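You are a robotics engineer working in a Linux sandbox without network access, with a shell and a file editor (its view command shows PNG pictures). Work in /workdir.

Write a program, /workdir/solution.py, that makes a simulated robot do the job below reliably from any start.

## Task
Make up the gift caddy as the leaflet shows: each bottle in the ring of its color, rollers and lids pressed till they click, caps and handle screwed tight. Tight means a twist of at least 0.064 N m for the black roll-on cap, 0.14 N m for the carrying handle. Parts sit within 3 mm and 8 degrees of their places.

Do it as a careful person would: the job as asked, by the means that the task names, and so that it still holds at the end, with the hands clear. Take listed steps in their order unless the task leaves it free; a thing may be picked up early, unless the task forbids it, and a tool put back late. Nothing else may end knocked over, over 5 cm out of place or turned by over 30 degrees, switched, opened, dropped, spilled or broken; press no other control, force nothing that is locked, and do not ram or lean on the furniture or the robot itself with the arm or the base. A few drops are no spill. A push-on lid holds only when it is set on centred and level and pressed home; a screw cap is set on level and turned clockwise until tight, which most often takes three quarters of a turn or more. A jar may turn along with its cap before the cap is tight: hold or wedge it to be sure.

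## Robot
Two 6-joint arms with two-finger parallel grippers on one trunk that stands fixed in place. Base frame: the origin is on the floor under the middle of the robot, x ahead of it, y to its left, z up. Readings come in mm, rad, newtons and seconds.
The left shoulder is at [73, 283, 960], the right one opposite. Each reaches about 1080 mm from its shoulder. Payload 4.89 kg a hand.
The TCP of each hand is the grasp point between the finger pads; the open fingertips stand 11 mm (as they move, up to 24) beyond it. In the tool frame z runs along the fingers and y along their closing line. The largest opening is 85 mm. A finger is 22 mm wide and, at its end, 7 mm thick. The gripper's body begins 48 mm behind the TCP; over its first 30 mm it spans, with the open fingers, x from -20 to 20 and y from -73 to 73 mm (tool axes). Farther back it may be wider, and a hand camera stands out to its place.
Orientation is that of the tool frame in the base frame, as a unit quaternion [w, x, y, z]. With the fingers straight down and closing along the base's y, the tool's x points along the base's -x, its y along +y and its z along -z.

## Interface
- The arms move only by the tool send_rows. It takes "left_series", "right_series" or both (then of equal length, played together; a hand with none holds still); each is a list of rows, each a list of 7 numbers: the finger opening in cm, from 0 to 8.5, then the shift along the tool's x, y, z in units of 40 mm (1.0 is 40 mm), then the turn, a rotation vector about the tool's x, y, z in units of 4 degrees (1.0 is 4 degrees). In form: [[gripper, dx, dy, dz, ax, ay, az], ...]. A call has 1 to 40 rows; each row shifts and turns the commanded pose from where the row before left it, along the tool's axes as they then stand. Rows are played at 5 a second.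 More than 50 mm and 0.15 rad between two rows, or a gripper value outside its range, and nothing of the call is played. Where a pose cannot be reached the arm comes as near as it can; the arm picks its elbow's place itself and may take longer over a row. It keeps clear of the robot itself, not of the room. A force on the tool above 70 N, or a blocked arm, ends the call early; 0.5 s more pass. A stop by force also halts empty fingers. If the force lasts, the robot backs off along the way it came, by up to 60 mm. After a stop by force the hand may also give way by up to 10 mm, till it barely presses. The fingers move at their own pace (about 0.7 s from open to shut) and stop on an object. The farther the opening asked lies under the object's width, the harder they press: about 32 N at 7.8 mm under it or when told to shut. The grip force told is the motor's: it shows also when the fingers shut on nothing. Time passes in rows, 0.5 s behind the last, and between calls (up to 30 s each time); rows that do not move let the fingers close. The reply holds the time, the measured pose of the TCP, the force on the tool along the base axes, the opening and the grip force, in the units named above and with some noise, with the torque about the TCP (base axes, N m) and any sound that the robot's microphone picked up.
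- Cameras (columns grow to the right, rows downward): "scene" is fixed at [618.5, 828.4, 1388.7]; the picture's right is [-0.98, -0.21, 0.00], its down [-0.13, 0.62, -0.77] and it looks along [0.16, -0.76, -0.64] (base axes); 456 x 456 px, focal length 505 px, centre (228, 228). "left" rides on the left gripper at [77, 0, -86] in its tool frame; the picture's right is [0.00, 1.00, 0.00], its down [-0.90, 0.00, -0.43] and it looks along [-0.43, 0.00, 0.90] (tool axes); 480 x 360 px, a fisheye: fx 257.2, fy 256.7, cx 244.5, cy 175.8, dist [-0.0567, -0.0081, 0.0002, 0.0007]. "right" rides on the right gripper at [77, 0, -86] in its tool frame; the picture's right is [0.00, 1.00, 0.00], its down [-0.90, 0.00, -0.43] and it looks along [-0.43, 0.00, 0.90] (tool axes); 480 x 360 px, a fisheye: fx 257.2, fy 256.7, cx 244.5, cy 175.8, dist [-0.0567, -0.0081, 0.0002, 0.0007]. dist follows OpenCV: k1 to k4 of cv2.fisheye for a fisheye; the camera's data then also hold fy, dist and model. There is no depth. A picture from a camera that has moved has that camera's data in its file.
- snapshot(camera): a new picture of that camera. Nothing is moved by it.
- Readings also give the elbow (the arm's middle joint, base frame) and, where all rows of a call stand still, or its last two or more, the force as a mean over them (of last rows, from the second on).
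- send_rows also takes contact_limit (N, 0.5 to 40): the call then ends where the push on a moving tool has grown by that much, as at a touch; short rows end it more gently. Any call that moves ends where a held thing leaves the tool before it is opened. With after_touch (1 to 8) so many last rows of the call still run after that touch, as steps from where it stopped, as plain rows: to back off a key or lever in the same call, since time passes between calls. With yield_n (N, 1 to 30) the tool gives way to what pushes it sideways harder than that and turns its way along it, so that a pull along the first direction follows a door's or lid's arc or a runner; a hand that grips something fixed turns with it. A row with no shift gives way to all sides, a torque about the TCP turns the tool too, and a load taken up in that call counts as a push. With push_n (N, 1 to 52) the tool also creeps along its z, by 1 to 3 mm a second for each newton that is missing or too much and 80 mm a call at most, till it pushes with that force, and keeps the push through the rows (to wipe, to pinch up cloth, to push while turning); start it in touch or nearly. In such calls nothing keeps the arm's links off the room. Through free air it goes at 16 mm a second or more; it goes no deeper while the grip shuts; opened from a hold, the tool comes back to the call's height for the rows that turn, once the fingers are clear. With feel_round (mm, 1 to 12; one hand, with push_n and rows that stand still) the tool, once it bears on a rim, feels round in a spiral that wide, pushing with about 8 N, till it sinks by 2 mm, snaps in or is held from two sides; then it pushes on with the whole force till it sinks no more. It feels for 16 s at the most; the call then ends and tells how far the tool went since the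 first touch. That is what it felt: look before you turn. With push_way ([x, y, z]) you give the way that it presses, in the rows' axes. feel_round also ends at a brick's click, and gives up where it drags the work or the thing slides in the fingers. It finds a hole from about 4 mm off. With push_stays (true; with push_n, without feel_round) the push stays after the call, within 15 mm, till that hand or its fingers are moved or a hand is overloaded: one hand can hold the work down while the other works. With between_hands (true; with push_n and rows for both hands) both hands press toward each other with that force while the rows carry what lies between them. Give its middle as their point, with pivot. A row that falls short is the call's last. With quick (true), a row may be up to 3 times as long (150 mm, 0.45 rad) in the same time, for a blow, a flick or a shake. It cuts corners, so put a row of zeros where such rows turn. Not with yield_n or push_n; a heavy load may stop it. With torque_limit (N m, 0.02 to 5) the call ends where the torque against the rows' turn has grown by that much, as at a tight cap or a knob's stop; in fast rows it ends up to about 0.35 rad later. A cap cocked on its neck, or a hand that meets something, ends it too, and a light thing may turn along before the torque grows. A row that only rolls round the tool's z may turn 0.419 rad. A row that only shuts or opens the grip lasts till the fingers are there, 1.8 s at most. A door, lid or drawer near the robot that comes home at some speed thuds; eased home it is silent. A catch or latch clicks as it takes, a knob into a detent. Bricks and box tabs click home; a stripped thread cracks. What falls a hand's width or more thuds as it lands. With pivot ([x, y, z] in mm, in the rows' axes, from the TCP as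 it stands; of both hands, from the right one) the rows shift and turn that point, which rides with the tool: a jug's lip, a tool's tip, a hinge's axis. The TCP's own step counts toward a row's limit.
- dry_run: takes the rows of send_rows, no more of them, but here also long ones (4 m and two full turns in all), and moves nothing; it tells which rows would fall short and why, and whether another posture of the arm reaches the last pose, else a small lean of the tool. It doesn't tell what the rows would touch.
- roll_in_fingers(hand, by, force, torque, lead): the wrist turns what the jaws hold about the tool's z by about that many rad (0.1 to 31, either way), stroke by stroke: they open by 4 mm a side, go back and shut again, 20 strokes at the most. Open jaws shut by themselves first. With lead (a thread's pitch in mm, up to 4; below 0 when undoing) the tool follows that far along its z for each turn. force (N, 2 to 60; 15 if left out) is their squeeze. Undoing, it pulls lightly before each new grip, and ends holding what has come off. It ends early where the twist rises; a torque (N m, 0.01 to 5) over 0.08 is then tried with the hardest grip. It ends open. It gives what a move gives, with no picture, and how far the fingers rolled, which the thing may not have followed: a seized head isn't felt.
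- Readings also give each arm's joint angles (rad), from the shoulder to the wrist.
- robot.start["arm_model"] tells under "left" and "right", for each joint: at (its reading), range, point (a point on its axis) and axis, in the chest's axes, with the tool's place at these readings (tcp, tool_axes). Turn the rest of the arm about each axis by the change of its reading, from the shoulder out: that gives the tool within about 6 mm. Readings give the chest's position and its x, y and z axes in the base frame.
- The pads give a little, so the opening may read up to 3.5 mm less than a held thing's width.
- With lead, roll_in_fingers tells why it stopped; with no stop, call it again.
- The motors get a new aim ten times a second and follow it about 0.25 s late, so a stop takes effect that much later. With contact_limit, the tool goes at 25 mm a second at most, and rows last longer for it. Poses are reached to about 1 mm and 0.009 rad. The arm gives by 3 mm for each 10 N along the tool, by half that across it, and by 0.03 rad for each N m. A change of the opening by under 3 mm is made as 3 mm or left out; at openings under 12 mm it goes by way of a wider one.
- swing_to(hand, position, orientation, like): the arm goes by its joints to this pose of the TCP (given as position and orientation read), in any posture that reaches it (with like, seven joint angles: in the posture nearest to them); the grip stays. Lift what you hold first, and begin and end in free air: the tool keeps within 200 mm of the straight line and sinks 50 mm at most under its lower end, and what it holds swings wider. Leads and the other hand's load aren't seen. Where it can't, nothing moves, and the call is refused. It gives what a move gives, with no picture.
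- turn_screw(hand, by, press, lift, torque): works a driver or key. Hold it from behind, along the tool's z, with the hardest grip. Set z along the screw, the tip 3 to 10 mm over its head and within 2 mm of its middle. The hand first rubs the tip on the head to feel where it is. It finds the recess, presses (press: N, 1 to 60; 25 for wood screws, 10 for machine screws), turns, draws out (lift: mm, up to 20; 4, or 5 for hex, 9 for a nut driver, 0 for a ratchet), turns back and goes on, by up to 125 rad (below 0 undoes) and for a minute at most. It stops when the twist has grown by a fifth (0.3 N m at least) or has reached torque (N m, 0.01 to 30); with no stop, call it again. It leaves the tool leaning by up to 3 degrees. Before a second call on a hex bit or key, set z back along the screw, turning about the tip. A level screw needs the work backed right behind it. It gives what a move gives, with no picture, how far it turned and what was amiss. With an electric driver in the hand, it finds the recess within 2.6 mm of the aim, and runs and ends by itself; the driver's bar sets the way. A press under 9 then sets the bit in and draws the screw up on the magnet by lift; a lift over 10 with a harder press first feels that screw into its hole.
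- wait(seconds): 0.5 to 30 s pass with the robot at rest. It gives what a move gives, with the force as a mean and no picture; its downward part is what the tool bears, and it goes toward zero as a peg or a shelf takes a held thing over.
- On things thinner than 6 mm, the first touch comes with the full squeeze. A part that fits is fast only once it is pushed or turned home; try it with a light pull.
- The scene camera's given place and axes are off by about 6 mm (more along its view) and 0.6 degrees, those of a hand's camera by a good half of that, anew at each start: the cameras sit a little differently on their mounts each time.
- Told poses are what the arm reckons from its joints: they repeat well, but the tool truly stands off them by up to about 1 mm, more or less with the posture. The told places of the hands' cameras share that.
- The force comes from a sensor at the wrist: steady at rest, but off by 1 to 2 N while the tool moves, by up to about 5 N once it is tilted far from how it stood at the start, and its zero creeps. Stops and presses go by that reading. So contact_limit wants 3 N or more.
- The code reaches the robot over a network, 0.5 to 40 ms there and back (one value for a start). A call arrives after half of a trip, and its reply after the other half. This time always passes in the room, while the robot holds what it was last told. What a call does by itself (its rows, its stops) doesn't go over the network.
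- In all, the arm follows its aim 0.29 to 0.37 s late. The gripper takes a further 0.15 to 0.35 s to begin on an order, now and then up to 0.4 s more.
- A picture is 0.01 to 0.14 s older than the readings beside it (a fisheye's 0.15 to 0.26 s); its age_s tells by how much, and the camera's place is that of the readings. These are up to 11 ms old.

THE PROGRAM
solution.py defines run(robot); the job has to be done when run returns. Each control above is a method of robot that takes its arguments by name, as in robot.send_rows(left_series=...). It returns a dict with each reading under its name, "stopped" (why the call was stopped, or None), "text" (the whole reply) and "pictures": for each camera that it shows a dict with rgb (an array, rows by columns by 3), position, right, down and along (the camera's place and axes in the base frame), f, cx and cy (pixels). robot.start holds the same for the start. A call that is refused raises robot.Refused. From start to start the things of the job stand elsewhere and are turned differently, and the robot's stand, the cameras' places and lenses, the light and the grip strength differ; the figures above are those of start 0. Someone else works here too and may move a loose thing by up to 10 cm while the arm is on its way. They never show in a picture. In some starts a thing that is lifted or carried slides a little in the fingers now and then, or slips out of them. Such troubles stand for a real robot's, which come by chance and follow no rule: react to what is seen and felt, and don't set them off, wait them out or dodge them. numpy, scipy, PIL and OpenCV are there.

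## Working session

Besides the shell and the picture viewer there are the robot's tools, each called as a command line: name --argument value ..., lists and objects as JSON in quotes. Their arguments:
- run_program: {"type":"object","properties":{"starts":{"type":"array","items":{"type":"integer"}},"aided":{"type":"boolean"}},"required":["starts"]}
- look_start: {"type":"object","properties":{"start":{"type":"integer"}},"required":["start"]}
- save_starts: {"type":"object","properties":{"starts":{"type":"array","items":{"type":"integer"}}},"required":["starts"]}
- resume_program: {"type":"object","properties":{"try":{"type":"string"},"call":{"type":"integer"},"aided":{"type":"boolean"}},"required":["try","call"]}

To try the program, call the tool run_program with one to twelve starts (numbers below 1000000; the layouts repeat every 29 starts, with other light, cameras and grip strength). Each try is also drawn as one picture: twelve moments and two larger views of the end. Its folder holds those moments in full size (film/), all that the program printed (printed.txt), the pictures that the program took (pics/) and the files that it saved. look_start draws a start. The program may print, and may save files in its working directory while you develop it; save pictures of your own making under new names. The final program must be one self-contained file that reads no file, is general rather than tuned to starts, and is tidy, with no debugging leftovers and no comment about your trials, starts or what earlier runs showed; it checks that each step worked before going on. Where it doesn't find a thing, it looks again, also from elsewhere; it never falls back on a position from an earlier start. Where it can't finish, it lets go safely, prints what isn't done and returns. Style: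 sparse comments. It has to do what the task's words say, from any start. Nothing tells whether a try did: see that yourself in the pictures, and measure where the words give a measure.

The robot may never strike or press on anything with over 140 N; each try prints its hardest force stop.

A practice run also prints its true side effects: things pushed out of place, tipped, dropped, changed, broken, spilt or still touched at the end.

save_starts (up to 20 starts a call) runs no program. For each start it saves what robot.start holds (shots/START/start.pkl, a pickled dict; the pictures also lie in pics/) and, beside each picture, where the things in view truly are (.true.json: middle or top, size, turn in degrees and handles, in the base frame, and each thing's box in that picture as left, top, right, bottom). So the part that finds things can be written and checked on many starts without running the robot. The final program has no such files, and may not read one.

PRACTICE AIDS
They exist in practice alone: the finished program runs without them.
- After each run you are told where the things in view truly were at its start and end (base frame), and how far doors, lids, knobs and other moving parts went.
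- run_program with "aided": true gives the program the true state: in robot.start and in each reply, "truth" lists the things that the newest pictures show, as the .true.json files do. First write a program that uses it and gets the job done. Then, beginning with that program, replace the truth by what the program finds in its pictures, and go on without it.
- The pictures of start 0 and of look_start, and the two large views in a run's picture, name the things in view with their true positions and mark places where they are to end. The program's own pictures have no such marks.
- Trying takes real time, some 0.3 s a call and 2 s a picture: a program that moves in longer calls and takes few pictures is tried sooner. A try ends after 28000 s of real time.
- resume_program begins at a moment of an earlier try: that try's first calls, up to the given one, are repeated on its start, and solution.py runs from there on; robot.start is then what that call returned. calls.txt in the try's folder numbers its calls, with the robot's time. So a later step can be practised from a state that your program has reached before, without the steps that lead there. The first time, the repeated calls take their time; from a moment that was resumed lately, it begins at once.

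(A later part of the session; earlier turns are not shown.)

```bash
cd /workdir && cat src/g_job.py
```

```text
# ---------------------------------------------------------------- moving and looking

SLIM = 20.0


def sights(elevation, *azimuths):
    """Directions from which to look at something."""
    return heading(np.array(azimuths, float)) * np.cos(rad(elevation)) + UP * np.sin(rad(elevation))


def azimuth(vector):
    return np.arctan2(vector[1], vector[0])


class Cell:
    """The two hands over the table."""

    def __init__(self, robot):
        self.link, net = Link(robot), unpack(WEIGHTS)
        self.hands = [Hand(self.link, name, net) for name in HANDS]
        right = self.hands[1].body()
        self.scene = Scene((right[:, 1] - right[:, 3]).min() - TRAVEL_ROOM - 5)

    def other(self, hand):
        return self.hands[hand is self.hands[0]]

    def travel(self, hand, p, R, opening=None, then=(), shove=True):
        """Takes a hand to a pose. The other makes room for the way there, and for the poses that follow."""
        other = self.other(hand)
        for last in (False, True) if shove and not other.busy else (True,):
            if last or gap(hand.body((p, R), *then), other.body()) > TRAVEL_ROOM - 5:
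                legs = route(hand.arm, (hand.p, hand.R), (p, R), hand.shape(opening), self.scene.solids(), other.body())
                if legs is not None:
                    hand.opening = hand.opening if opening is None else opening
                    return hand.follow(legs)
            if not last:
                self.park(other)
        raise Trouble(f"the {hand.name} hand has no free way")

    def park(self, hand):
        self.travel(hand, np.array([480, SIDE[hand.name] * 330, 1060.0]), downward(), shove=False)

    def vantage(self, hand, target, wanted, distances, earlier=(), others=None, floor=CRUISE - 15):
        """A free pose for looking at a target from about one of the wanted directions, but not as before."""
        p, R, eye, q = lookouts(hand.arm, target, distances)
        sight, now = unit(eye - target), hand.arm.joints(hand.p, hand.R)[0]
        cost = 4 * (1 - (sight @ wanted.T).max(1)) + norm(eye - target) / 70 + 0.2 * abs(q - now).max(1)
        for view in earlier:
            cost += 8 * np.maximum(sight @ unit(view.eye - target) - 0.7, 0)
        solids, best = self.scene.solids(), None
        for batch in np.array_split(np.argsort(cost), len(cost) // 30 + 1):
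            if not len(batch) or best and best[0] < cost[batch[0]]:
                break
            balls = carry(hand_balls(SLIM), p[batch], R[batch])
            clear = np.minimum(room(balls, solids, others), room(hand.arm.balls(q[batch]), solids, others))
            line = target + sight[batch, None] * np.arange(32, min(distances) - 10, 8)[:, None]
            hidden = room(np.concatenate([line, np.zeros_like(line[..., :1])], -1), solids, others) < 3
            free = (clear > TRAVEL_ROOM) & ((balls[..., 2] - balls[..., 3]).min(1) > floor)
            costs = np.where(free, cost[batch] + 2 * hidden, np.inf)
            if costs.min() < (best[0] if best else np.inf):
                best = costs.min(), batch[costs.argmin()]
        if not best:
            raise Trouble(f"the {hand.name} hand has no place to look from")
        return p[best[1]], R[best[1]]

    def look_at(self, hand, target, wanted, distances, earlier=(), others=None, floor=CRUISE - 15):
        other = self.other(hand)
        if others is None and (other.busy or other.load):
            others = other.body()
        self.travel(hand, *self.vantage(hand, target, wanted, distances, earlier, others, floor), SLIM, shove=others is None)
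        return hand.look()

    def sweep(self, turned=0.0):
        """Looks over the whole table, each hand over its own half."""
        for hand in self.hands:
            side = SIDE[hand.name]
            for x, y, bearing in ((700, 420, -150), (830, 440, -100), (950, 350, 180), (930, 150, 150),
                                  (820, 240, 100), (700, 180, 160)):
                try:
                    yield self.look_at(hand, np.array([x, side * y, TABLE + 15]),
                                       sights(62, side * rad(bearing) + turned), (230, 270, 320))
                except Trouble:
                    continue

    def circle(self, hand, count, distances=(220, 260, 310), elevation=58):
        """Views of the caddy from several sides."""
        views = []
        for _ in range(count):
            views.append(self.look_at(hand, self.scene.caddy.at([0, 0, 35]), sights(elevation, *np.arange(12) * np.pi / 6),
                                      distances, views))
        return views

    def survey(self, turned=0.0):
        """Finds everything on the table, and how the cameras truly sit."""
        scene, pictures = self.scene, self.link.robot.start["pictures"]
        views = list(self.sweep(turned))
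        scene.find_caddy(views)
        close = [view for hand in self.hands[::-1] for view in self.circle(hand, 3)]
        scene.find_caddy(close)
        priors = {scene.caddy: ON_TABLE, **{hand.mount: MOUNT for hand in self.hands}}
        pairs = [(scene.caddy, view) for view in close + facing(scene.caddy.p, views)]
        for hand in self.hands:
            first = Hand(Link(self.link.robot), hand.name, hand.net)
            view = hand.view(pictures[hand.name])
            for pad in pads(first.p, first.R, first.width):
                priors[pad] = FIXED
                pairs.append((pad, view))
        adjust(priors, pairs, (12, 9, 7, 5, 3, 2, 2))
        if agreement(scene.caddy, close) < 0.6:
            raise Trouble("the cameras do not agree on the caddy")
        scene.survey(views + close)

    def regain_caddy(self):
        hand = min(self.hands, key=lambda hand: bool(hand.load))
        views = self.circle(hand, 3, (280, 330, 380))
        self.scene.find_caddy(views)
        self.scene.refresh(views)

    def withdraw(self, hand):
        """Gets a hand out from among the things, up or back, whichever has more room."""
        hand.sync()
        if hand.load and not hand.holds():
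            hand.load = None
        if hand.p[2] > CRUISE + 90:
            return
        solids, balls = self.scene.solids(), hand.shape()
        ends = [hand.p + way * HOVER * far for far in (1, 0.5) for way in (UP, -hand.R[:, 2], unit(UP - hand.R[:, 2]))]
        ends = [end for end in ends if hand.arm.joints(end, hand.R)[1] > -0.03]
        if ends:
            hand.move(max(ends, key=lambda end: room(carry(balls, end, hand.R), solids, self.other(hand).body())),
                      step=5, rest=1, contact_limit=25)
            hand.sync()


# ---------------------------------------------------------------- the job

Thread = namedtuple("Thread", "pitch notice tight step least most")
THREADS = {"cap": Thread(3.0, 0.09, 0.16, 0.1, 3.5, 20), "handle": Thread(1.25, 0.12, 0.23, 0.04, 12, 50)}
PRESSED = ("roller", "lid")
PROBES = np.vstack([[0, 0, 0], heading(np.arange(6) * np.pi / 3), 1.8 * heading((np.arange(6) + 0.5) * np.pi / 3)])
TRIES = 8


def title(site):
    return " ".join(filter(None, (site.colour, site.kind)))


def held_slack(R, shift=4.0, tilt=0.2):
    """How firmly the pose of a part between the pads is known."""
    axes = block_diag(R, R)
    return axes @ np.diag(np.array([shift, 0.05, shift, 0.005, tilt, 0.005]) ** -2.0) @ axes.T


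class Job(Cell):
    def __init__(self, robot):
        super().__init__(robot)
        self.done, self.clicked, self.turned = set(), set(), {}

    def suits(self, part, site):
        return part.kind == site.kind and (part.kind != "bottle" or part.colour == site.colour)

    def seat_station(self, hand, site, solids, choice=None):
        seat = SEATS[site.kind]
        return Station(hand.arm, self.scene.seat(site, seat.release), solids, choice, rise=seat.mouth - seat.release + 25)

    def direct(self, part, site, solids, limit):
        """The best hand and plan for taking a part straight to its site."""
        best = None
        for hand in self.hands:
            here = Station(hand.arm, part, solids)
            if here.least.min() < limit and (plan := best_plan(here, self.seat_station(hand, site, solids), limit=limit)):
                best, limit = (plan, hand, part), plan.cost
        return best

    def layovers(self, hand, part, site):
        """Poses in which to put a part down, with the cost of taking it on to its site from there."""
        solids, found = self.scene.solids(part), []
        centre = np.array([740, SIDE[hand.name] * 230])
        for spot in self.scene.spots(part, centre):
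            for pose in resting_poses(part, spot):
                if room(skin(pose) + [0, 0, 5, 0], solids) > 2.5:
                    onward = site and self.direct(pose, site, solids, 7)
                    found.append(((onward[0].cost if onward else 9) + 0.7 * (pose.axis[2] < 0.5), pose))
        return sorted(found, key=lambda option: option[0])

    def indirect(self, part, site):
        """The best hand and plan for taking a part to a place from which it can go on."""
        solids, best, limit = self.scene.solids(part), None, 24.0
        for hand in sorted(self.hands, key=lambda hand: -SIDE[hand.name] * part.p[1]):
            here = Station(hand.arm, part, solids)
            if best or not (alone := best_plan(here)):
                continue
            for onward, pose in self.layovers(hand, part, site):
                if onward + alone.cost + 0.5 < limit and (
                        plan := best_plan(here, Station(hand.arm, pose, solids), limit=limit - onward)):
                    best, limit = (plan, hand, part), plan.cost + onward
        return best

    def choose(self, parts, site):
        """The plan, hand and part with which to go on. A part in the way is moved first."""
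        best, limit = None, 5.6
        for part in parts if site else ():
            if option := self.direct(part, site, self.scene.solids(part), limit):
                best, limit = option, option[0].cost
        for part in parts:
            best = best or self.indirect(part, site)
        for part in parts if site else ():
            for other in sorted(self.scene.loose, key=lambda other: norm(other.middle - part.middle))[1:4]:
                solids = self.scene.solids(part, other)
                if not best and any(best_plan(Station(hand.arm, part, solids)) for hand in self.hands):
                    best = self.indirect(other, None)
        if not best:
            raise Trouble(f"no grasp reaches the {parts[0].kind}")
        return best

    def find(self, site):
        """The loose parts that suit a site. If none is known, it looks for them."""
        views, looks = [], itertools.chain(self.sweep(), self.sweep(np.pi / 2), self.sweep(np.pi))
        while not (parts := [part for part in self.scene.loose if self.suits(part, site)]):
            more = list(itertools.islice(looks, 6))
            if not more:
                raise Trouble(f"no {title(site)} was found")
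            views += more
            self.scene.track_caddy(facing(self.scene.caddy.p, views) or views)
            self.scene.refresh(views)
        return parts

    def fetch(self, site):
        """Looks closely at a part for the site and picks it up."""
        scene = self.scene
        _, hand, part = self.choose(self.find(site), site)
        onward, bearing, views = site if self.suits(part, site) else None, azimuth(part.axis), []
        for _ in range(2):
            wanted = sights(50, *bearing + (np.arange(12) * np.pi / 6 if abs(part.axis[2]) > 0.9 else
                                            np.array([0.6, -0.6, np.pi + 0.6, np.pi - 0.6])))
            views.append(self.look_at(hand, part.middle, wanted, (165, 190, 230), views))
        scene.boards = [fit(board, views, slack((1, 1, 1e-3), 1e-5, 0.01), (6, 4, 3))
                        if norm(board.p - part.p) < 220 else board for board in scene.boards]
        for _ in range(3):
            kind, middle = part.kind, part.middle
            part = scene.examine(part, views)
            scene.refresh(views, middle)
            if not part:
                raise Trouble(f"the {kind} is not where it was")
            if onward and not self.suits(part, site):
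                raise Trouble("the bottle has another colour")
            (_, grasp, (stance, *_)), hand, part = self.choose([part], onward)
            self.travel(hand, stance.p - stance.R[:, 2] * STANDOFF, stance.R, stance.opening,
                        [(stance.p, stance.R), (stance.p + UP * HOVER, stance.R)])
            views.append(hand.look())
            seen = rested(fit(part.moved(part.p, part.R), views), views)
            good, count = support(seen, views[-1])
            if good < 0.3 * count - 3:
                del scene.loose[part]
                raise Trouble(f"the {kind} is not where it was")
            swing = np.cross(part.axis, seen.axis)
            if norm(seen.middle - part.middle) + norm(swing) * 12 < 3.5:
                del scene.loose[part]
                scene.loose[seen] = 1.0
                p = seen.middle + turn(swing) @ (stance.p - part.middle)
                return self.pick(hand, seen, p, turn(swing) @ stance.R, grasp.width)
        raise Trouble(f"the pose of the {part.kind} stays unclear")

    def pick(self, hand, part, p, R, width):
        opening = hand.opening
        hand.settle(p - R[:, 2] * 32, R)
        if hand.move(p, R, step=4, rest=1, contact_limit=5):
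            if norm(hand.p - p) > 3:
                raise Trouble(f"the fingers met something on the way to the {part.kind}")
            hand.move(hand.p + UP * 0.8)
        hand.grip(width - SQUEEZE)
        if not hand.holds():
            hand.grip(opening)
            raise Trouble(f"the fingers missed the {part.kind}")
        hand.take(part)
        del self.scene.loose[part]
        if abs(hand.load.axis[1]) < 0.3:
            hand.load = hand.load.moved(hand.load.p * [1, 0, 1], upright(unit(hand.load.axis * [1, 0, 1])))
        if hand.move(hand.p + UP * HOVER, step=5, rest=2, contact_limit=15):
            raise Trouble(f"the {part.kind} is caught")
        hand.sync()
        self.read_load(hand, hand.look())
        return hand

    def read_load(self, hand, view):
        """Measures how the load sits between the fingers; it may have slid or turned."""
        part, R = hand.carried(), hand.measured()[1]
        prior = held_slack(R) if abs(hand.load.axis[1]) < 0.1 else slack(3, 0.2)
        tries = [part.moved(part.p, part.R)]
        if agreement(fit(tries[0], [view], prior, (10, 7, 5, 3, 2)), [view]) < 0.7:
            for angle, slide in itertools.product((0, -0.4, 0.4), (0, -9, 9)):
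                swing = turn(R[:, 1] * angle)
                tries.append(fit(part.moved(hand.p + swing @ (part.at(UP * slide) - hand.p), swing @ part.R),
                                 [view], prior, (16, 10, 7, 5, 3, 2)))
        if LENGTH[part.kind] < 40:
            tries.append(fit(flipped(part), [view], prior, (10, 7, 5, 3, 2)))
        best = max(tries, key=lambda thing: merit(thing, [view]) + 0.12 * (thing is tries[0]))
< truncated lines 298-318 >
...             break
            pose = pose.moved(pose.p + UP, pose.R)
            stance = Station(hand.arm, pose, solids, choice).stance(0)
            if stance and (not best or onward + stance.cost < best[0]):
                best = onward + stance.cost, pose, stance
        if not best:
            raise Trouble(f"there is no place for the {part.kind}")
        _, pose, stance = best
        p, R = stance.p, stance.R
        self.travel(hand, p + UP * HOVER, R, then=[(p, R), (p - R[:, 2] * STANDOFF, R)])
        hand.move(p + UP * 12, R, step=4, contact_limit=6) or hand.move(p - UP * 1.5, R, step=1.5, contact_limit=3)
        self.scene.loose[hand.carried()] = 1.0
        self.let_go(hand, stance.opening)

    def gauge(self, hand, site, views):
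        """Measures the load against its seat in the views of both hands. Returns the seat's x and y."""
        scene = self.scene
        if not scene.track_caddy(views):
            raise Trouble("the caddy is not where it was")
        self.read_load(hand, views[0])
        part, host = hand.carried(), site._replace(kind=SEATS[site.kind].host)
        views[1].mount = views[1].mount.moved(views[1].mount.p, views[1].mount.R)
        priors = {part: held_slack(hand.R), scene.caddy: slack((2, 2, 0.1), 1e-4, 0.02), views[1].mount: slack(0.4, 0.001)}
        if host.kind:
            below = scene.seat(host)
            priors[below] = slack((0.3, 0.3, 0.05), 1e-3)
        adjust(priors, [(thing, view) for thing in priors if thing.kind != "mount" for view in views], (5, 4, 3, 2, 2))
        if agreement(part, views) > 0.5:
            hand.take(part)
        if host.kind and agreement(below, views) > 0.5:
            offset = scene.caddy.local(below.p)[:2] - site.at
            scene.seated[host][:2] = site.at + offset / max(1, norm(offset) / 0.7)
        return scene.seat(host if host.kind else site).p * [1, 1, 0]

    def insert(self, hand, site, stance):
        """Sets the load into its seat while the other hand watches, and lets go."""
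        scene, seat, watcher = self.scene, SEATS[site.kind], self.other(hand)

        def over(height):
            return self.aim(hand, target + UP * (scene.caddy.p[2] + height), UP, stance.R)

        target = scene.seat(site).p * [1, 1, 0]
        way = [over(seat.mouth + 25), over(seat.release), (stance.p - stance.R[:, 2] * STANDOFF, stance.R)]
        bearing = azimuth(stance.p + stance.R @ CAMERA_AT - target)
        look = (scene.seat(site, seat.mouth).p, sights(30, *bearing + rad([70, -70, 115, -115])), (160, 190, 230))
        self.travel(hand, *way[0], then=way[1:])
        self.look_at(watcher, *look, others=hand.body(*way), floor=TABLE + 45)
        for height in (seat.mouth + 5, seat.mouth + 2):
            target = self.gauge(hand, site, [hand.look(), watcher.look()])
            p, R = over(height)
            if norm(p - hand.p) > 45 or hand.arm.joints(p, R)[1] < 0:
                raise Trouble(f"the {site.kind} has shifted in the fingers")
            hand.settle(p + UP * (hand.p - p)[2], R) if norm((p - hand.p)[:2]) > 3 else None
            hand.settle(p, R)
        free = hand.push()
        for probe in PROBES * (0.7 if site.kind in ("handle", "roller") else 1):
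            hand.move(p + probe, R)
            if not hand.move(p + probe - UP * 4.5, R, step=1.5, rest=3, contact_limit=22) and hand.push() < free + 2.5:
                break
            hand.move(p + probe, R, rest=1)
        else:
            raise Trouble(f"the {site.kind} does not find its seat")
        clicks, bottom = self.link.clicks, over(seat.release)[0] + probe
        if hand.move(bottom, R, step=2, rest=2, contact_limit=7) and hand.measured()[0][2] > bottom[2] + 3:
            raise Trouble(f"the {site.kind} sticks on its way in")
        scene.seated[site] = np.r_[scene.caddy.local(target)[:2], min(seat.release - 0.5, seat.home + 6)]
        self.turned[site] = 0.0
        self.let_go(hand, stance.opening)
        if self.link.clicks > clicks:
            self.clicked.add(site)
        self.confirm(site, [hand.look(), watcher.look()], seat.release - 1)

    def confirm(self, site, views, height):
        """Makes sure that a part sits on its site, with its foot at about the given height."""
        scene, views = self.scene, list(views)
        for last in (False, True):
            scene.track_caddy(views)
            due = scene.seat(site, height)
            seen = fit(scene.seat(site, height), views, slack(1, 0.03), (8, 6, 4, 3, 2))
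            off = seen.middle - due.middle
            if agreement(seen, views) > 0.45 and norm(off[:2]) < 2.5 and abs(off[2]) < 3 and seen.axis[2] > 0.99:
                return
            for hand in self.hands * (not last):
                views.append(self.look_at(hand, due.middle, sights(40, *np.arange(12) * np.pi / 6), (170, 200, 240), views))
        del scene.seated[site]
        self.done.discard(site)
        self.clicked.discard(site)
        scene.refresh(views, due.middle, 200)
        raise Trouble(f"the {title(site)} does not sit in its place")

    def bring(self, site):
        hand = next((hand for hand in self.hands if hand.load), None) or self.fetch(site)
        if not self.suits(hand.load, site):
            return self.put_down(hand, None)
        stance = self.seat_station(hand, site, self.scene.solids(), [grasp_of(hand.load, hand.width)]).stance(0)
        if stance:
            self.insert(hand, site, stance)
        else:
            self.put_down(hand, site)

    def press(self, site):
        """Presses a part home with the shut fingertips, step by step, till it clicks."""
        part, solids = self.scene.seat(site, SEATS[site.kind].home), self.scene.solids(site)
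        plans = [(plan.cost + 0.002 * norm(hand.p - part.p), plan.stances[0], hand) for hand in self.hands
                 if (plan := best_plan(Station(hand.arm, part, solids, presses(site.kind))))]
        if not plans:
            raise Trouble(f"no hand can press the {site.kind}")
        _, (_, p, R, _), hand = min(plans, key=lambda option: option[0])
        self.travel(hand, p + UP * 30, R, 0, [(p, R)])
        hand.settle(p + UP * 16, R)
        free, clicks, force = hand.push(), self.link.clicks, 0
        if hand.move(p + UP * 4.5, R, step=2.5, rest=3, contact_limit=5) or hand.push() > free + 3:
            self.withdraw(hand)
            self.confirm(site, [hand.look()], SEATS[site.kind].home)
            raise Trouble(f"the {site.kind} stands too high")
        while force < (20 if site in self.clicked else 48):
            hand.move(hand.p - UP * (3 if force < 35 else 1.5), rest=3)
            force = hand.push() - free
            if self.link.clicks > clicks:
                self.clicked.add(site)
            if hand.measured()[0][2] < p[2] - 4:
                break
        low = hand.measured()[0][2] - p[2]
        hand.move(p + UP * 30, R, step=10, rest=2)
        hand.sync()
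        if abs(low) > 3 or site not in self.clicked:
            self.confirm(site, [hand.look()], SEATS[site.kind].home)
            raise Trouble(f"the {site.kind} has not clicked")
        self.scene.seated[site][2] = SEATS[site.kind].home
        self.done.add(site)

    def screw_plan(self, site):
        """The hand and strokes for screwing, and for a cap the stance in which the other hand holds the bottle."""
        scene, options = self.scene, []
        part, solids = scene.seat(site), scene.solids(site)
        for hand in self.hands:
            holds = [None]
            if site.kind == "cap":
                bottle, holder = site._replace(kind="bottle"), self.other(hand)
                column = carry(hand_balls(36)[-BODY_BALLS:-2], part.middle, downward())
                station = Station(holder.arm, scene.seat(bottle), scene.solids(bottle), HOLDS, column, rise=0)
                holds = filter(None, map(station.stance, range(len(HOLDS))))
            for hold in holds:
                others = hold and holder.body((hold.p, hold.R))
                if plan := strokes(hand.arm, part, solids, others):
                    options.append((plan.cost + (hold.cost if hold else 0), hand, plan, hold))
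        if not options:
            raise Trouble(f"no hand can turn the {site.kind}")
        return min(options, key=lambda option: option[0])[1:]

    def approach(self, hand, p, R, opening, way):
        """Brings the open fingers round something in the caddy, allowing for what their own camera sees."""
        local = self.scene.caddy.local(p)
        self.travel(hand, p - way, R, opening, [(p, R)])
        if not self.scene.track_caddy([hand.look()]):
            raise Trouble("the caddy is not where it was")
        p = self.scene.caddy.at(local)
        hand.settle(p - way * 0.8, R)
        if hand.move(p, R, step=4, rest=2, contact_limit=5):
            raise Trouble("the fingers met something in the caddy")

    def screw(self, site):
        """Screws a part down stroke by stroke, till the twist shows that it is tight."""
        scene, thread = self.scene, THREADS[site.kind]
        hand, plan, hold = self.screw_plan(site)
        holder, width = self.other(hand), plan.grasp.width

        def pose(angle, sink=0.0):
            spin = turn(UP * angle)
            return scene.seat(site).p + spin @ plan.grasp.p - UP * sink, spin @ plan.grasp.R

        def stroke():
            hand.grip(width - SQUEEZE)
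            if not hand.holds():
                raise Trouble(f"the fingers missed the {site.kind}")
            zero, angles = hand.reading("torque")[2], np.arange(plan.first, plan.last - 0.01, -np.pi / 24)
            sinks = 1.2 + (plan.first - angles) * thread.pitch / (2 * np.pi)
            if not hand.play([*map(pose, angles, sinks)], torque_limit=thread.notice):
                return plan.last, False
            nearest = np.argmin([norm(turn_of(pose(angle)[1] @ hand.R.T)) for angle in angles])
            angle, twists = angles[nearest], []
            while angle > plan.last and len(twists) < 12:
                angle -= thread.step
                hand.move(*pose(angle, sinks[nearest] + 1.5), rest=2)
                twists.append(hand.reading("torque")[2] - zero)
                if twists[-1] > thread.tight or min(twists[-3:]) > 0.8 * thread.tight and len(twists) > 3:
                    return angle, True
            return angle, False

        try:
            if hold:
                self.travel(holder, hold.p - hold.R[:, 2] * STANDOFF, hold.R, hold.opening, [(hold.p, hold.R)])
                self.approach(holder, hold.p, hold.R, hold.opening, hold.R[:, 2] * STANDOFF)
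                holder.busy = True
                holder.grip(HOLDS[0].width - SQUEEZE)
                if not holder.holds():
                    raise Trouble("the fingers missed the bottle")
            elif gap(hand.body(*map(pose, np.linspace(plan.first, plan.last, 12))), holder.body()) < TRAVEL_ROOM:
                self.park(holder)
            self.approach(hand, *pose(plan.first), width + STROKE_PLAY, -UP * HOVER)
            tight = False
            while not tight and self.turned[site] < thread.most:
                angle, tight = stroke()
                self.turned[site] += plan.first - angle
                hand.grip(width + STROKE_PLAY)
                sunk = scene.seated[site][2] - (plan.first - angle) * thread.pitch / (2 * np.pi)
                scene.seated[site][2] = max(sunk, SEATS[site.kind].home)
                if not tight:
                    hand.play([*map(pose, np.linspace(angle, plan.first, 2 + int((plan.first - angle) / 0.3)))], quick=True)
                    hand.sync()
                    hand.settle(*pose(plan.first))
        finally:
            for each, opening in ((hand, width + STROKE_PLAY), (holder, hold and hold.opening)):
                if opening and each.holds():
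                    each.grip(opening)
            holder.busy = False
        hand.move(hand.p + UP * HOVER, step=10, rest=2)
        hand.sync()
        if hold:
            self.let_go(holder, hold.opening)
        else:
            self.look_at(holder, scene.seat(site).middle, sights(30, *np.arange(12) * np.pi / 6), (190, 230),
                         others=hand.body())
        self.confirm(site, [hand.look(), holder.look()], SEATS[site.kind].home)
        if not tight:
            self.turned[site] = thread.most / 2
            raise Trouble(f"the {site.kind} does not get tight")
        self.done.add(site)

    def advance(self, site):
        if site not in self.scene.seated:
            self.bring(site)
        elif site.kind in PRESSED:
            self.press(site)
        elif site.kind in THREADS:
            self.screw(site)
        else:
            self.done.add(site)

    def recover(self, trouble):
        print(f"{trouble}; trying again")
        for hand in self.hands:
            with suppress(Trouble):
                self.withdraw(hand)
        if "caddy is not" in str(trouble):
            with suppress(Trouble):
                self.regain_caddy()

    def next_site(self, kind):
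        """Of the open sites of a kind, one that is begun, or else one whose part can go straight there."""
        sites = [site for site in SITES if site.kind == kind and site not in self.done]
        loads = [hand.load for hand in self.hands if hand.load]
        for site in sites:
            if site in self.scene.seated or any(self.suits(load, site) for load in loads):
                return site
        return next((site for site in sites for part in self.scene.loose if kind == "bottle" and self.suits(part, site)
                     and self.direct(part, site, self.scene.solids(part), 4)), sites[0]) if sites else None

    def work(self):
        for attempt in range(3):
            try:
                self.survey(attempt * 0.7)
                break
            except Trouble as trouble:
                self.recover(trouble)
        else:
            return
        for kind in PARTS:
            steps = 0
            while site := self.next_site(kind):
                steps += 1
                if steps > 4 * COUNT[kind] + 2 * TRIES:
                    return
                try:
                    self.advance(site)
                except Trouble as trouble:
                    self.recover(trouble)

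    def finish(self):
        """Puts down what is still held, takes the hands clear and tells what is not done."""
        for hand in self.hands:
            with suppress(Trouble):
                if hand.load:
                    self.put_down(hand, None)
        for hand in self.hands * 2:
            with suppress(Trouble):
                self.park(hand)
        missing = [title(site) for site in SITES if site not in self.done]
        print("Not done: " + ", ".join(missing) if missing else "The caddy is made up.")


def run(robot):
    job = Job(robot)
    try:
        job.work()
    finally:
        job.finish()
```

```bash
cd /workdir && sed -n 293,322p src/g_job.py
```

```text
                tries.append(fit(part.moved(hand.p + swing @ (part.at(UP * slide) - hand.p), swing @ part.R),
                                 [view], prior, (16, 10, 7, 5, 3, 2)))
        if LENGTH[part.kind] < 40:
            tries.append(fit(flipped(part), [view], prior, (10, 7, 5, 3, 2)))
        best = max(tries, key=lambda thing: merit(thing, [view]) + 0.12 * (thing is tries[0]))
        if agreement(best, [view]) > 0.5:
            hand.take(best)

    def aim(self, hand, foot, axis, R):
        """The tool pose nearest to R that gives the load a foot and an axis."""
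        R = Rotation.align_vectors(axis, R @ hand.load.axis)[0].as_matrix() @ R
        return foot - R @ hand.load.p, R

    def let_go(self, hand, opening):
        hand.load = None
        hand.grip(opening)
        hand.move(hand.p - hand.R[:, 2] * STANDOFF, step=10, rest=2)
        hand.sync()

    def put_down(self, hand, site):
        """Leaves the load on a free spot, if possible so that it can be taken to the site from there."""
        part, solids, best = hand.carried(), self.scene.solids(), None
        choice = [grasp_of(hand.load, hand.width)]
        for onward, pose in self.layovers(hand, part, site):
            if best and onward + 0.5 > best[0]:
                break
            pose = pose.moved(pose.p + UP, pose.R)
            stance = Station(hand.arm, pose, solids, choice).stance(0)
            if stance and (not best or onward + stance.cost < best[0]):
                best = onward + stance.cost, pose, stance
```

run_program --starts '[87,88]'

```text
start 87: the program ran to its end; ended at 1318 s after 835 calls; force stops 0; side effects: roll cap3 is still touched; picture: runs/023_start87/film.png
truly, at the start (base frame, mm): caddy block middle [844.0, 55.0, 752.0], turned 48.0 degrees; lavender roll-on bottle middle [886.0, 297.0, 787.0], turned -90.0 degrees; tea tree roll-on bottle middle [785.0, 476.0, 777.0], turned -64.0 degrees; rose roll-on bottle middle [945.0, 253.0, 777.0], turned -39.0 degrees; citrus roll-on bottle middle [958.0, 335.0, 777.0], turned 166.0 degrees; honey balm pot middle [957.0, -270.0, 757.0], turned -130.0 degrees; honey balm pot middle [813.0, -225.0, 767.0], turned -90.0 degrees; honey balm pot middle [832.0, -388.0, 757.0], turned -153.0 degrees; small honey dipper middle [893.0, -175.0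, 794.0], turned -90.0 degrees; ball roller middle [752.0, 340.0, 758.0], turned 61.0 degrees; black roll-on cap middle [713.0, 459.0, 755.0], turned -20.0 degrees; ball roller middle [843.0, 364.0, 758.0], turned 1.0 degrees; black roll-on cap middle [752.0, 381.0, 765.0], turned -2.0 degrees; ball roller middle [704.0, 397.0, 758.0], turned -54.0 degrees; black roll-on cap middle [808.0, 297.0, 765.0], turned -90.0 degrees; ball roller middle [766.0, 241.0, 758.0], turned 37.0 degrees
truly, at the end (base frame, mm): caddy block middle [844.0, 55.0, 752.0], turned 48.0 degrees; lavender roll-on bottle middle [755.0, 23.0, 786.0], turned -98.0 degrees; tea tree roll-on bottle middle [792.0, 65.0, 786.0], turned -81.0 degrees; rose roll-on bottle middle [828.0, 107.0, 786.0], turned -34.0 degrees; citrus roll-on bottle middle [867.0, 149.0, 786.0], turned 155.0 degrees; honey balm pot middle [957.0, -270.0, 757.0], turned -130.0 degrees; honey balm pot middle [813.0, -225.0, 767.0], turned -90.0 degrees; honey balm pot middle [832.0, -388.0, 757.0], turned -153.0 degrees; small honey dipper middle [893.0, -175.0, 794.0], turned -90.0 degrees; ball roller middle [867.0, 149.0, 826.0], turned 89.0 degrees; black roll-on cap middle [713.0, 459.0, 755.0], turned -20.0 degrees; ball roller middle [792.0, 65.0, 826.0], turned 154.0 degrees; black roll-on cap middle [752.0, 381.0, 765.0], turned -2.0 degrees; ball roller middle [755.0, 23.0, 826.0], turned -68.0 degrees; black roll-on cap middle [808.0, 297.0, 765.0], turned -90.0 degrees; ball roller middle [828.0, 107.0, 826.0], turned 134.0 degrees
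8 cpu 100
1279.7 TROUBLE the right hand has no free way
the right hand has no free way; trying again
1279.7 -- lavender cap (-84, 46) real 1609 cpu 101
1279.7 TROUBLE the right hand has no free way
the right hand has no free way; trying again
1279.7 -- lavender cap (-84, 46) real 1610 cpu 102
1279.7 TROUBLE the right hand has no free way
the right hand has no free way; trying again
1279.7 -- lavender cap (-84, 46) real 1610 cpu 103
1279.7 TROUBLE the right hand has no free way
the right hand has no free way; trying again
1279.7 -- lavender cap (-84, 46) real 1611 cpu 104
1279.7 TROUBLE the right hand has no free way
the right hand has no free way; trying again
1279.7 -- lavender cap (-84, 46) real 1612 cpu 105
1279.7 TROUBLE the right hand has no free way
the right hand has no free way; trying again
1279.7 -- lavender cap (-84, 46) real 1613 cpu 105
1279.7 TROUBLE the right hand has no free way
the right hand has no free way; trying again
1279.7 -- lavender cap (-84, 46) real 1614 cpu 106
1279.7 TROUBLE the right hand has no free way
the right hand has no free way; trying again
1279.7 -- lavender cap (-84, 46) real 1615 cpu 107
1279.7 TROUBLE the right hand has no free way
the right hand has no free way; trying again
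1279.7 -- lavender cap (-84, 46) real 1615 cpu 108
1279.7 TROUBLE the right hand has no free way
the right hand has no free way; trying again
1279.7 -- lavender cap (-84, 46) real 1616 cpu 109
1279.7 TROUBLE the right hand has no free way
the right hand has no free way; trying again
1279.7 -- lavender cap (-84, 46) real 1617 cpu 110
1279.7 TROUBLE the right hand has no free way
the right hand has no free way; trying again
1279.7 -- lavender cap (-84, 46) real 1618 cpu 110
1279.7 TROUBLE the right hand has no free way
the right hand has no free way; trying again
1279.7 -- lavender cap (-84, 46) real 1619 cpu 111
1279.7 TROUBLE the right hand has no free way
the right hand has no free way; trying again
1279.7 -- lavender cap (-84, 46) real 1620 cpu 112
1279.7 TROUBLE the right hand has no free way
the right hand has no free way; trying again
1279.7 -- lavender cap (-84, 46) real 1620 cpu 113
1279.7 TROUBLE the right hand has no free way
the right hand has no free way; trying again
1279.7 -- lavender cap (-84, 46) real 1621 cpu 114
1279.7 TROUBLE the right hand has no free way
the right hand has no free way; trying again
Not done: lavender cap, green cap, rose cap, citrus cap, pot, pot, pot, lid, lid, lid, dipper, handle
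1317.7 real 1672 cpu 116

start 88: the program ran to its end; ended at 1299 s after 689 calls; force stops 0; side effects: none; picture: runs/023_start88/film.png
truly, at the start (base frame, mm): caddy block middle [804.0, -29.0, 752.0], turned 22.0 degrees; lavender roll-on bottle middle [942.0, 200.0, 777.0], turned -156.0 degrees; tea tree roll-on bottle middle [812.0, 277.0, 787.0], turned -39.0 degrees; rose roll-on bottle middle [974.0, 273.0, 753.0], turned 90.0 degrees; citrus roll-on bottle middle [981.0, 156.0, 753.0], turned -79.0 degrees; honey balm pot middle [813.0, -250.0, 767.0], turned -90.0 degrees; honey balm pot middle [661.0, -243.0, 757.0], turned 75.0 degrees; honey balm pot middle [813.0, -400.0, 767.0], turned -90.0 degrees; small honey dipper middle [893.0, -275.0, 794.0], turned -90.0 degrees; ball roller middle [911.0, 372.0, 748.0], turned -161.0 degrees; black roll-on cap middle [792.0, 371.0, 753.0], turned 8.0 degrees; ball roller middle [808.0, 235.0, 758.0], turned -165.0 degrees; black roll-on cap middle [721.0, 384.0, 755.0], turned 59.0 degrees; ball roller middle [772.0, 221.0, 758.0], turned -32.0 degrees; black roll-on cap middle [729.0, 277.0, 765.0], turned 168.0 degrees; ball roller middle [755.0, 130.0, 758.0], turned -73.0 degrees
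truly, at the end (base frame, mm): caddy block middle [803.0, -29.0, 752.0], turned 22.0 degrees; lavender roll-on bottle middle [708.0, -17.0, 786.0], turned 172.0 degrees; tea tree roll-on bottle middle [759.0, 3.0, 786.0], turned -154.0 degrees; rose roll-on bottle middle [812.0, 24.0, 786.0], turned 71.0 degrees; citrus roll-on bottle middle [864.0, 45.0, 786.0], turned -155.0 degrees; honey balm pot middle [813.0, -250.0, 767.0], turned -90.0 degrees; honey balm pot middle [661.0, -243.0, 757.0], turned 75.0 degrees; honey balm pot middle [813.0, -400.0, 767.0], turned -90.0 degrees; small honey dipper middle [893.0, -275.0, 794.0], turned -90.0 degrees; ball roller middle [864.0, 45.0, 826.0], turned -170.0 degrees; black roll-on cap middle [792.0, 371.0, 753.0], turned 8.0 degrees; black roll-on cap middle [708.0, -17.0, 827.0], turned -163.0 degrees; black roll-on cap middle [812.0, 24.0, 831.0], turned -130.0 degrees; black roll-on cap middle [759.0, 3.0, 827.0], turned -82.0 degrees; gold balm lid middle [966.0, -364.0, 746.0], turned -1.0 degrees; gold balm lid middle [947.0, -236.0, 752.0], turned 179.0 degrees
ht hand has no free way
the right hand has no free way; trying again
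1271.4 -- rose cap (28, 46) real 1670 cpu 124
1271.4 TROUBLE the right hand has no free way
the right hand has no free way; trying again
1271.4 -- rose cap (28, 46) real 1671 cpu 124
1271.4 TROUBLE the right hand has no free way
the right hand has no free way; trying again
1271.4 -- rose cap (28, 46) real 1672 cpu 125
1271.4 TROUBLE the right hand has no free way
the right hand has no free way; trying again
1271.4 -- rose cap (28, 46) real 1672 cpu 125
1271.4 TROUBLE the right hand has no free way
the right hand has no free way; trying again
1271.4 -- rose cap (28, 46) real 1673 cpu 126
1271.4 TROUBLE the right hand has no free way
the right hand has no free way; trying again
1271.4 -- rose cap (28, 46) real 1673 cpu 127
1271.4 TROUBLE the right hand has no free way
the right hand has no free way; trying again
1271.4 -- rose cap (28, 46) real 1674 cpu 127
1271.4 TROUBLE the right hand has no free way
the right hand has no free way; trying again
1271.4 -- rose cap (28, 46) real 1675 cpu 128
1271.4 TROUBLE the right hand has no free way
the right hand has no free way; trying again
1271.4 -- rose cap (28, 46) real 1675 cpu 128
1271.4 TROUBLE the right hand has no free way
the right hand has no free way; trying again
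1271.4 -- rose cap (28, 46) real 1676 cpu 129
1271.4 TROUBLE the right hand has no free way
the right hand has no free way; trying again
1271.4 -- rose cap (28, 46) real 1676 cpu 130
1271.4 TROUBLE the right hand has no free way
the right hand has no free way; trying again
1271.4 -- rose cap (28, 46) real 1677 cpu 130
1271.4 TROUBLE the right hand has no free way
the right hand has no free way; trying again
1271.4 -- rose cap (28, 46) real 1678 cpu 131
1271.4 TROUBLE the right hand has no free way
the right hand has no free way; trying again
1271.4 -- rose cap (28, 46) real 1678 cpu 131
1271.4 TROUBLE the right hand has no free way
the right hand has no free way; trying again
1271.4 -- rose cap (28, 46) real 1679 cpu 132
1271.4 TROUBLE the right hand has no free way
the right hand has no free way; trying again
1271.4 -- rose cap (28, 46) real 1679 cpu 132
1271.4 TROUBLE the right hand has no free way
the right hand has no free way; trying again
1271.4 -- rose cap (28, 46) real 1680 cpu 133
1271.4 TROUBLE the right hand has no free way
the right hand has no free way; trying again
Not done: rose cap, citrus cap, pot, pot, pot, lid, lid, lid, dipper, handle
1298.9 real 1700 cpu 134
```

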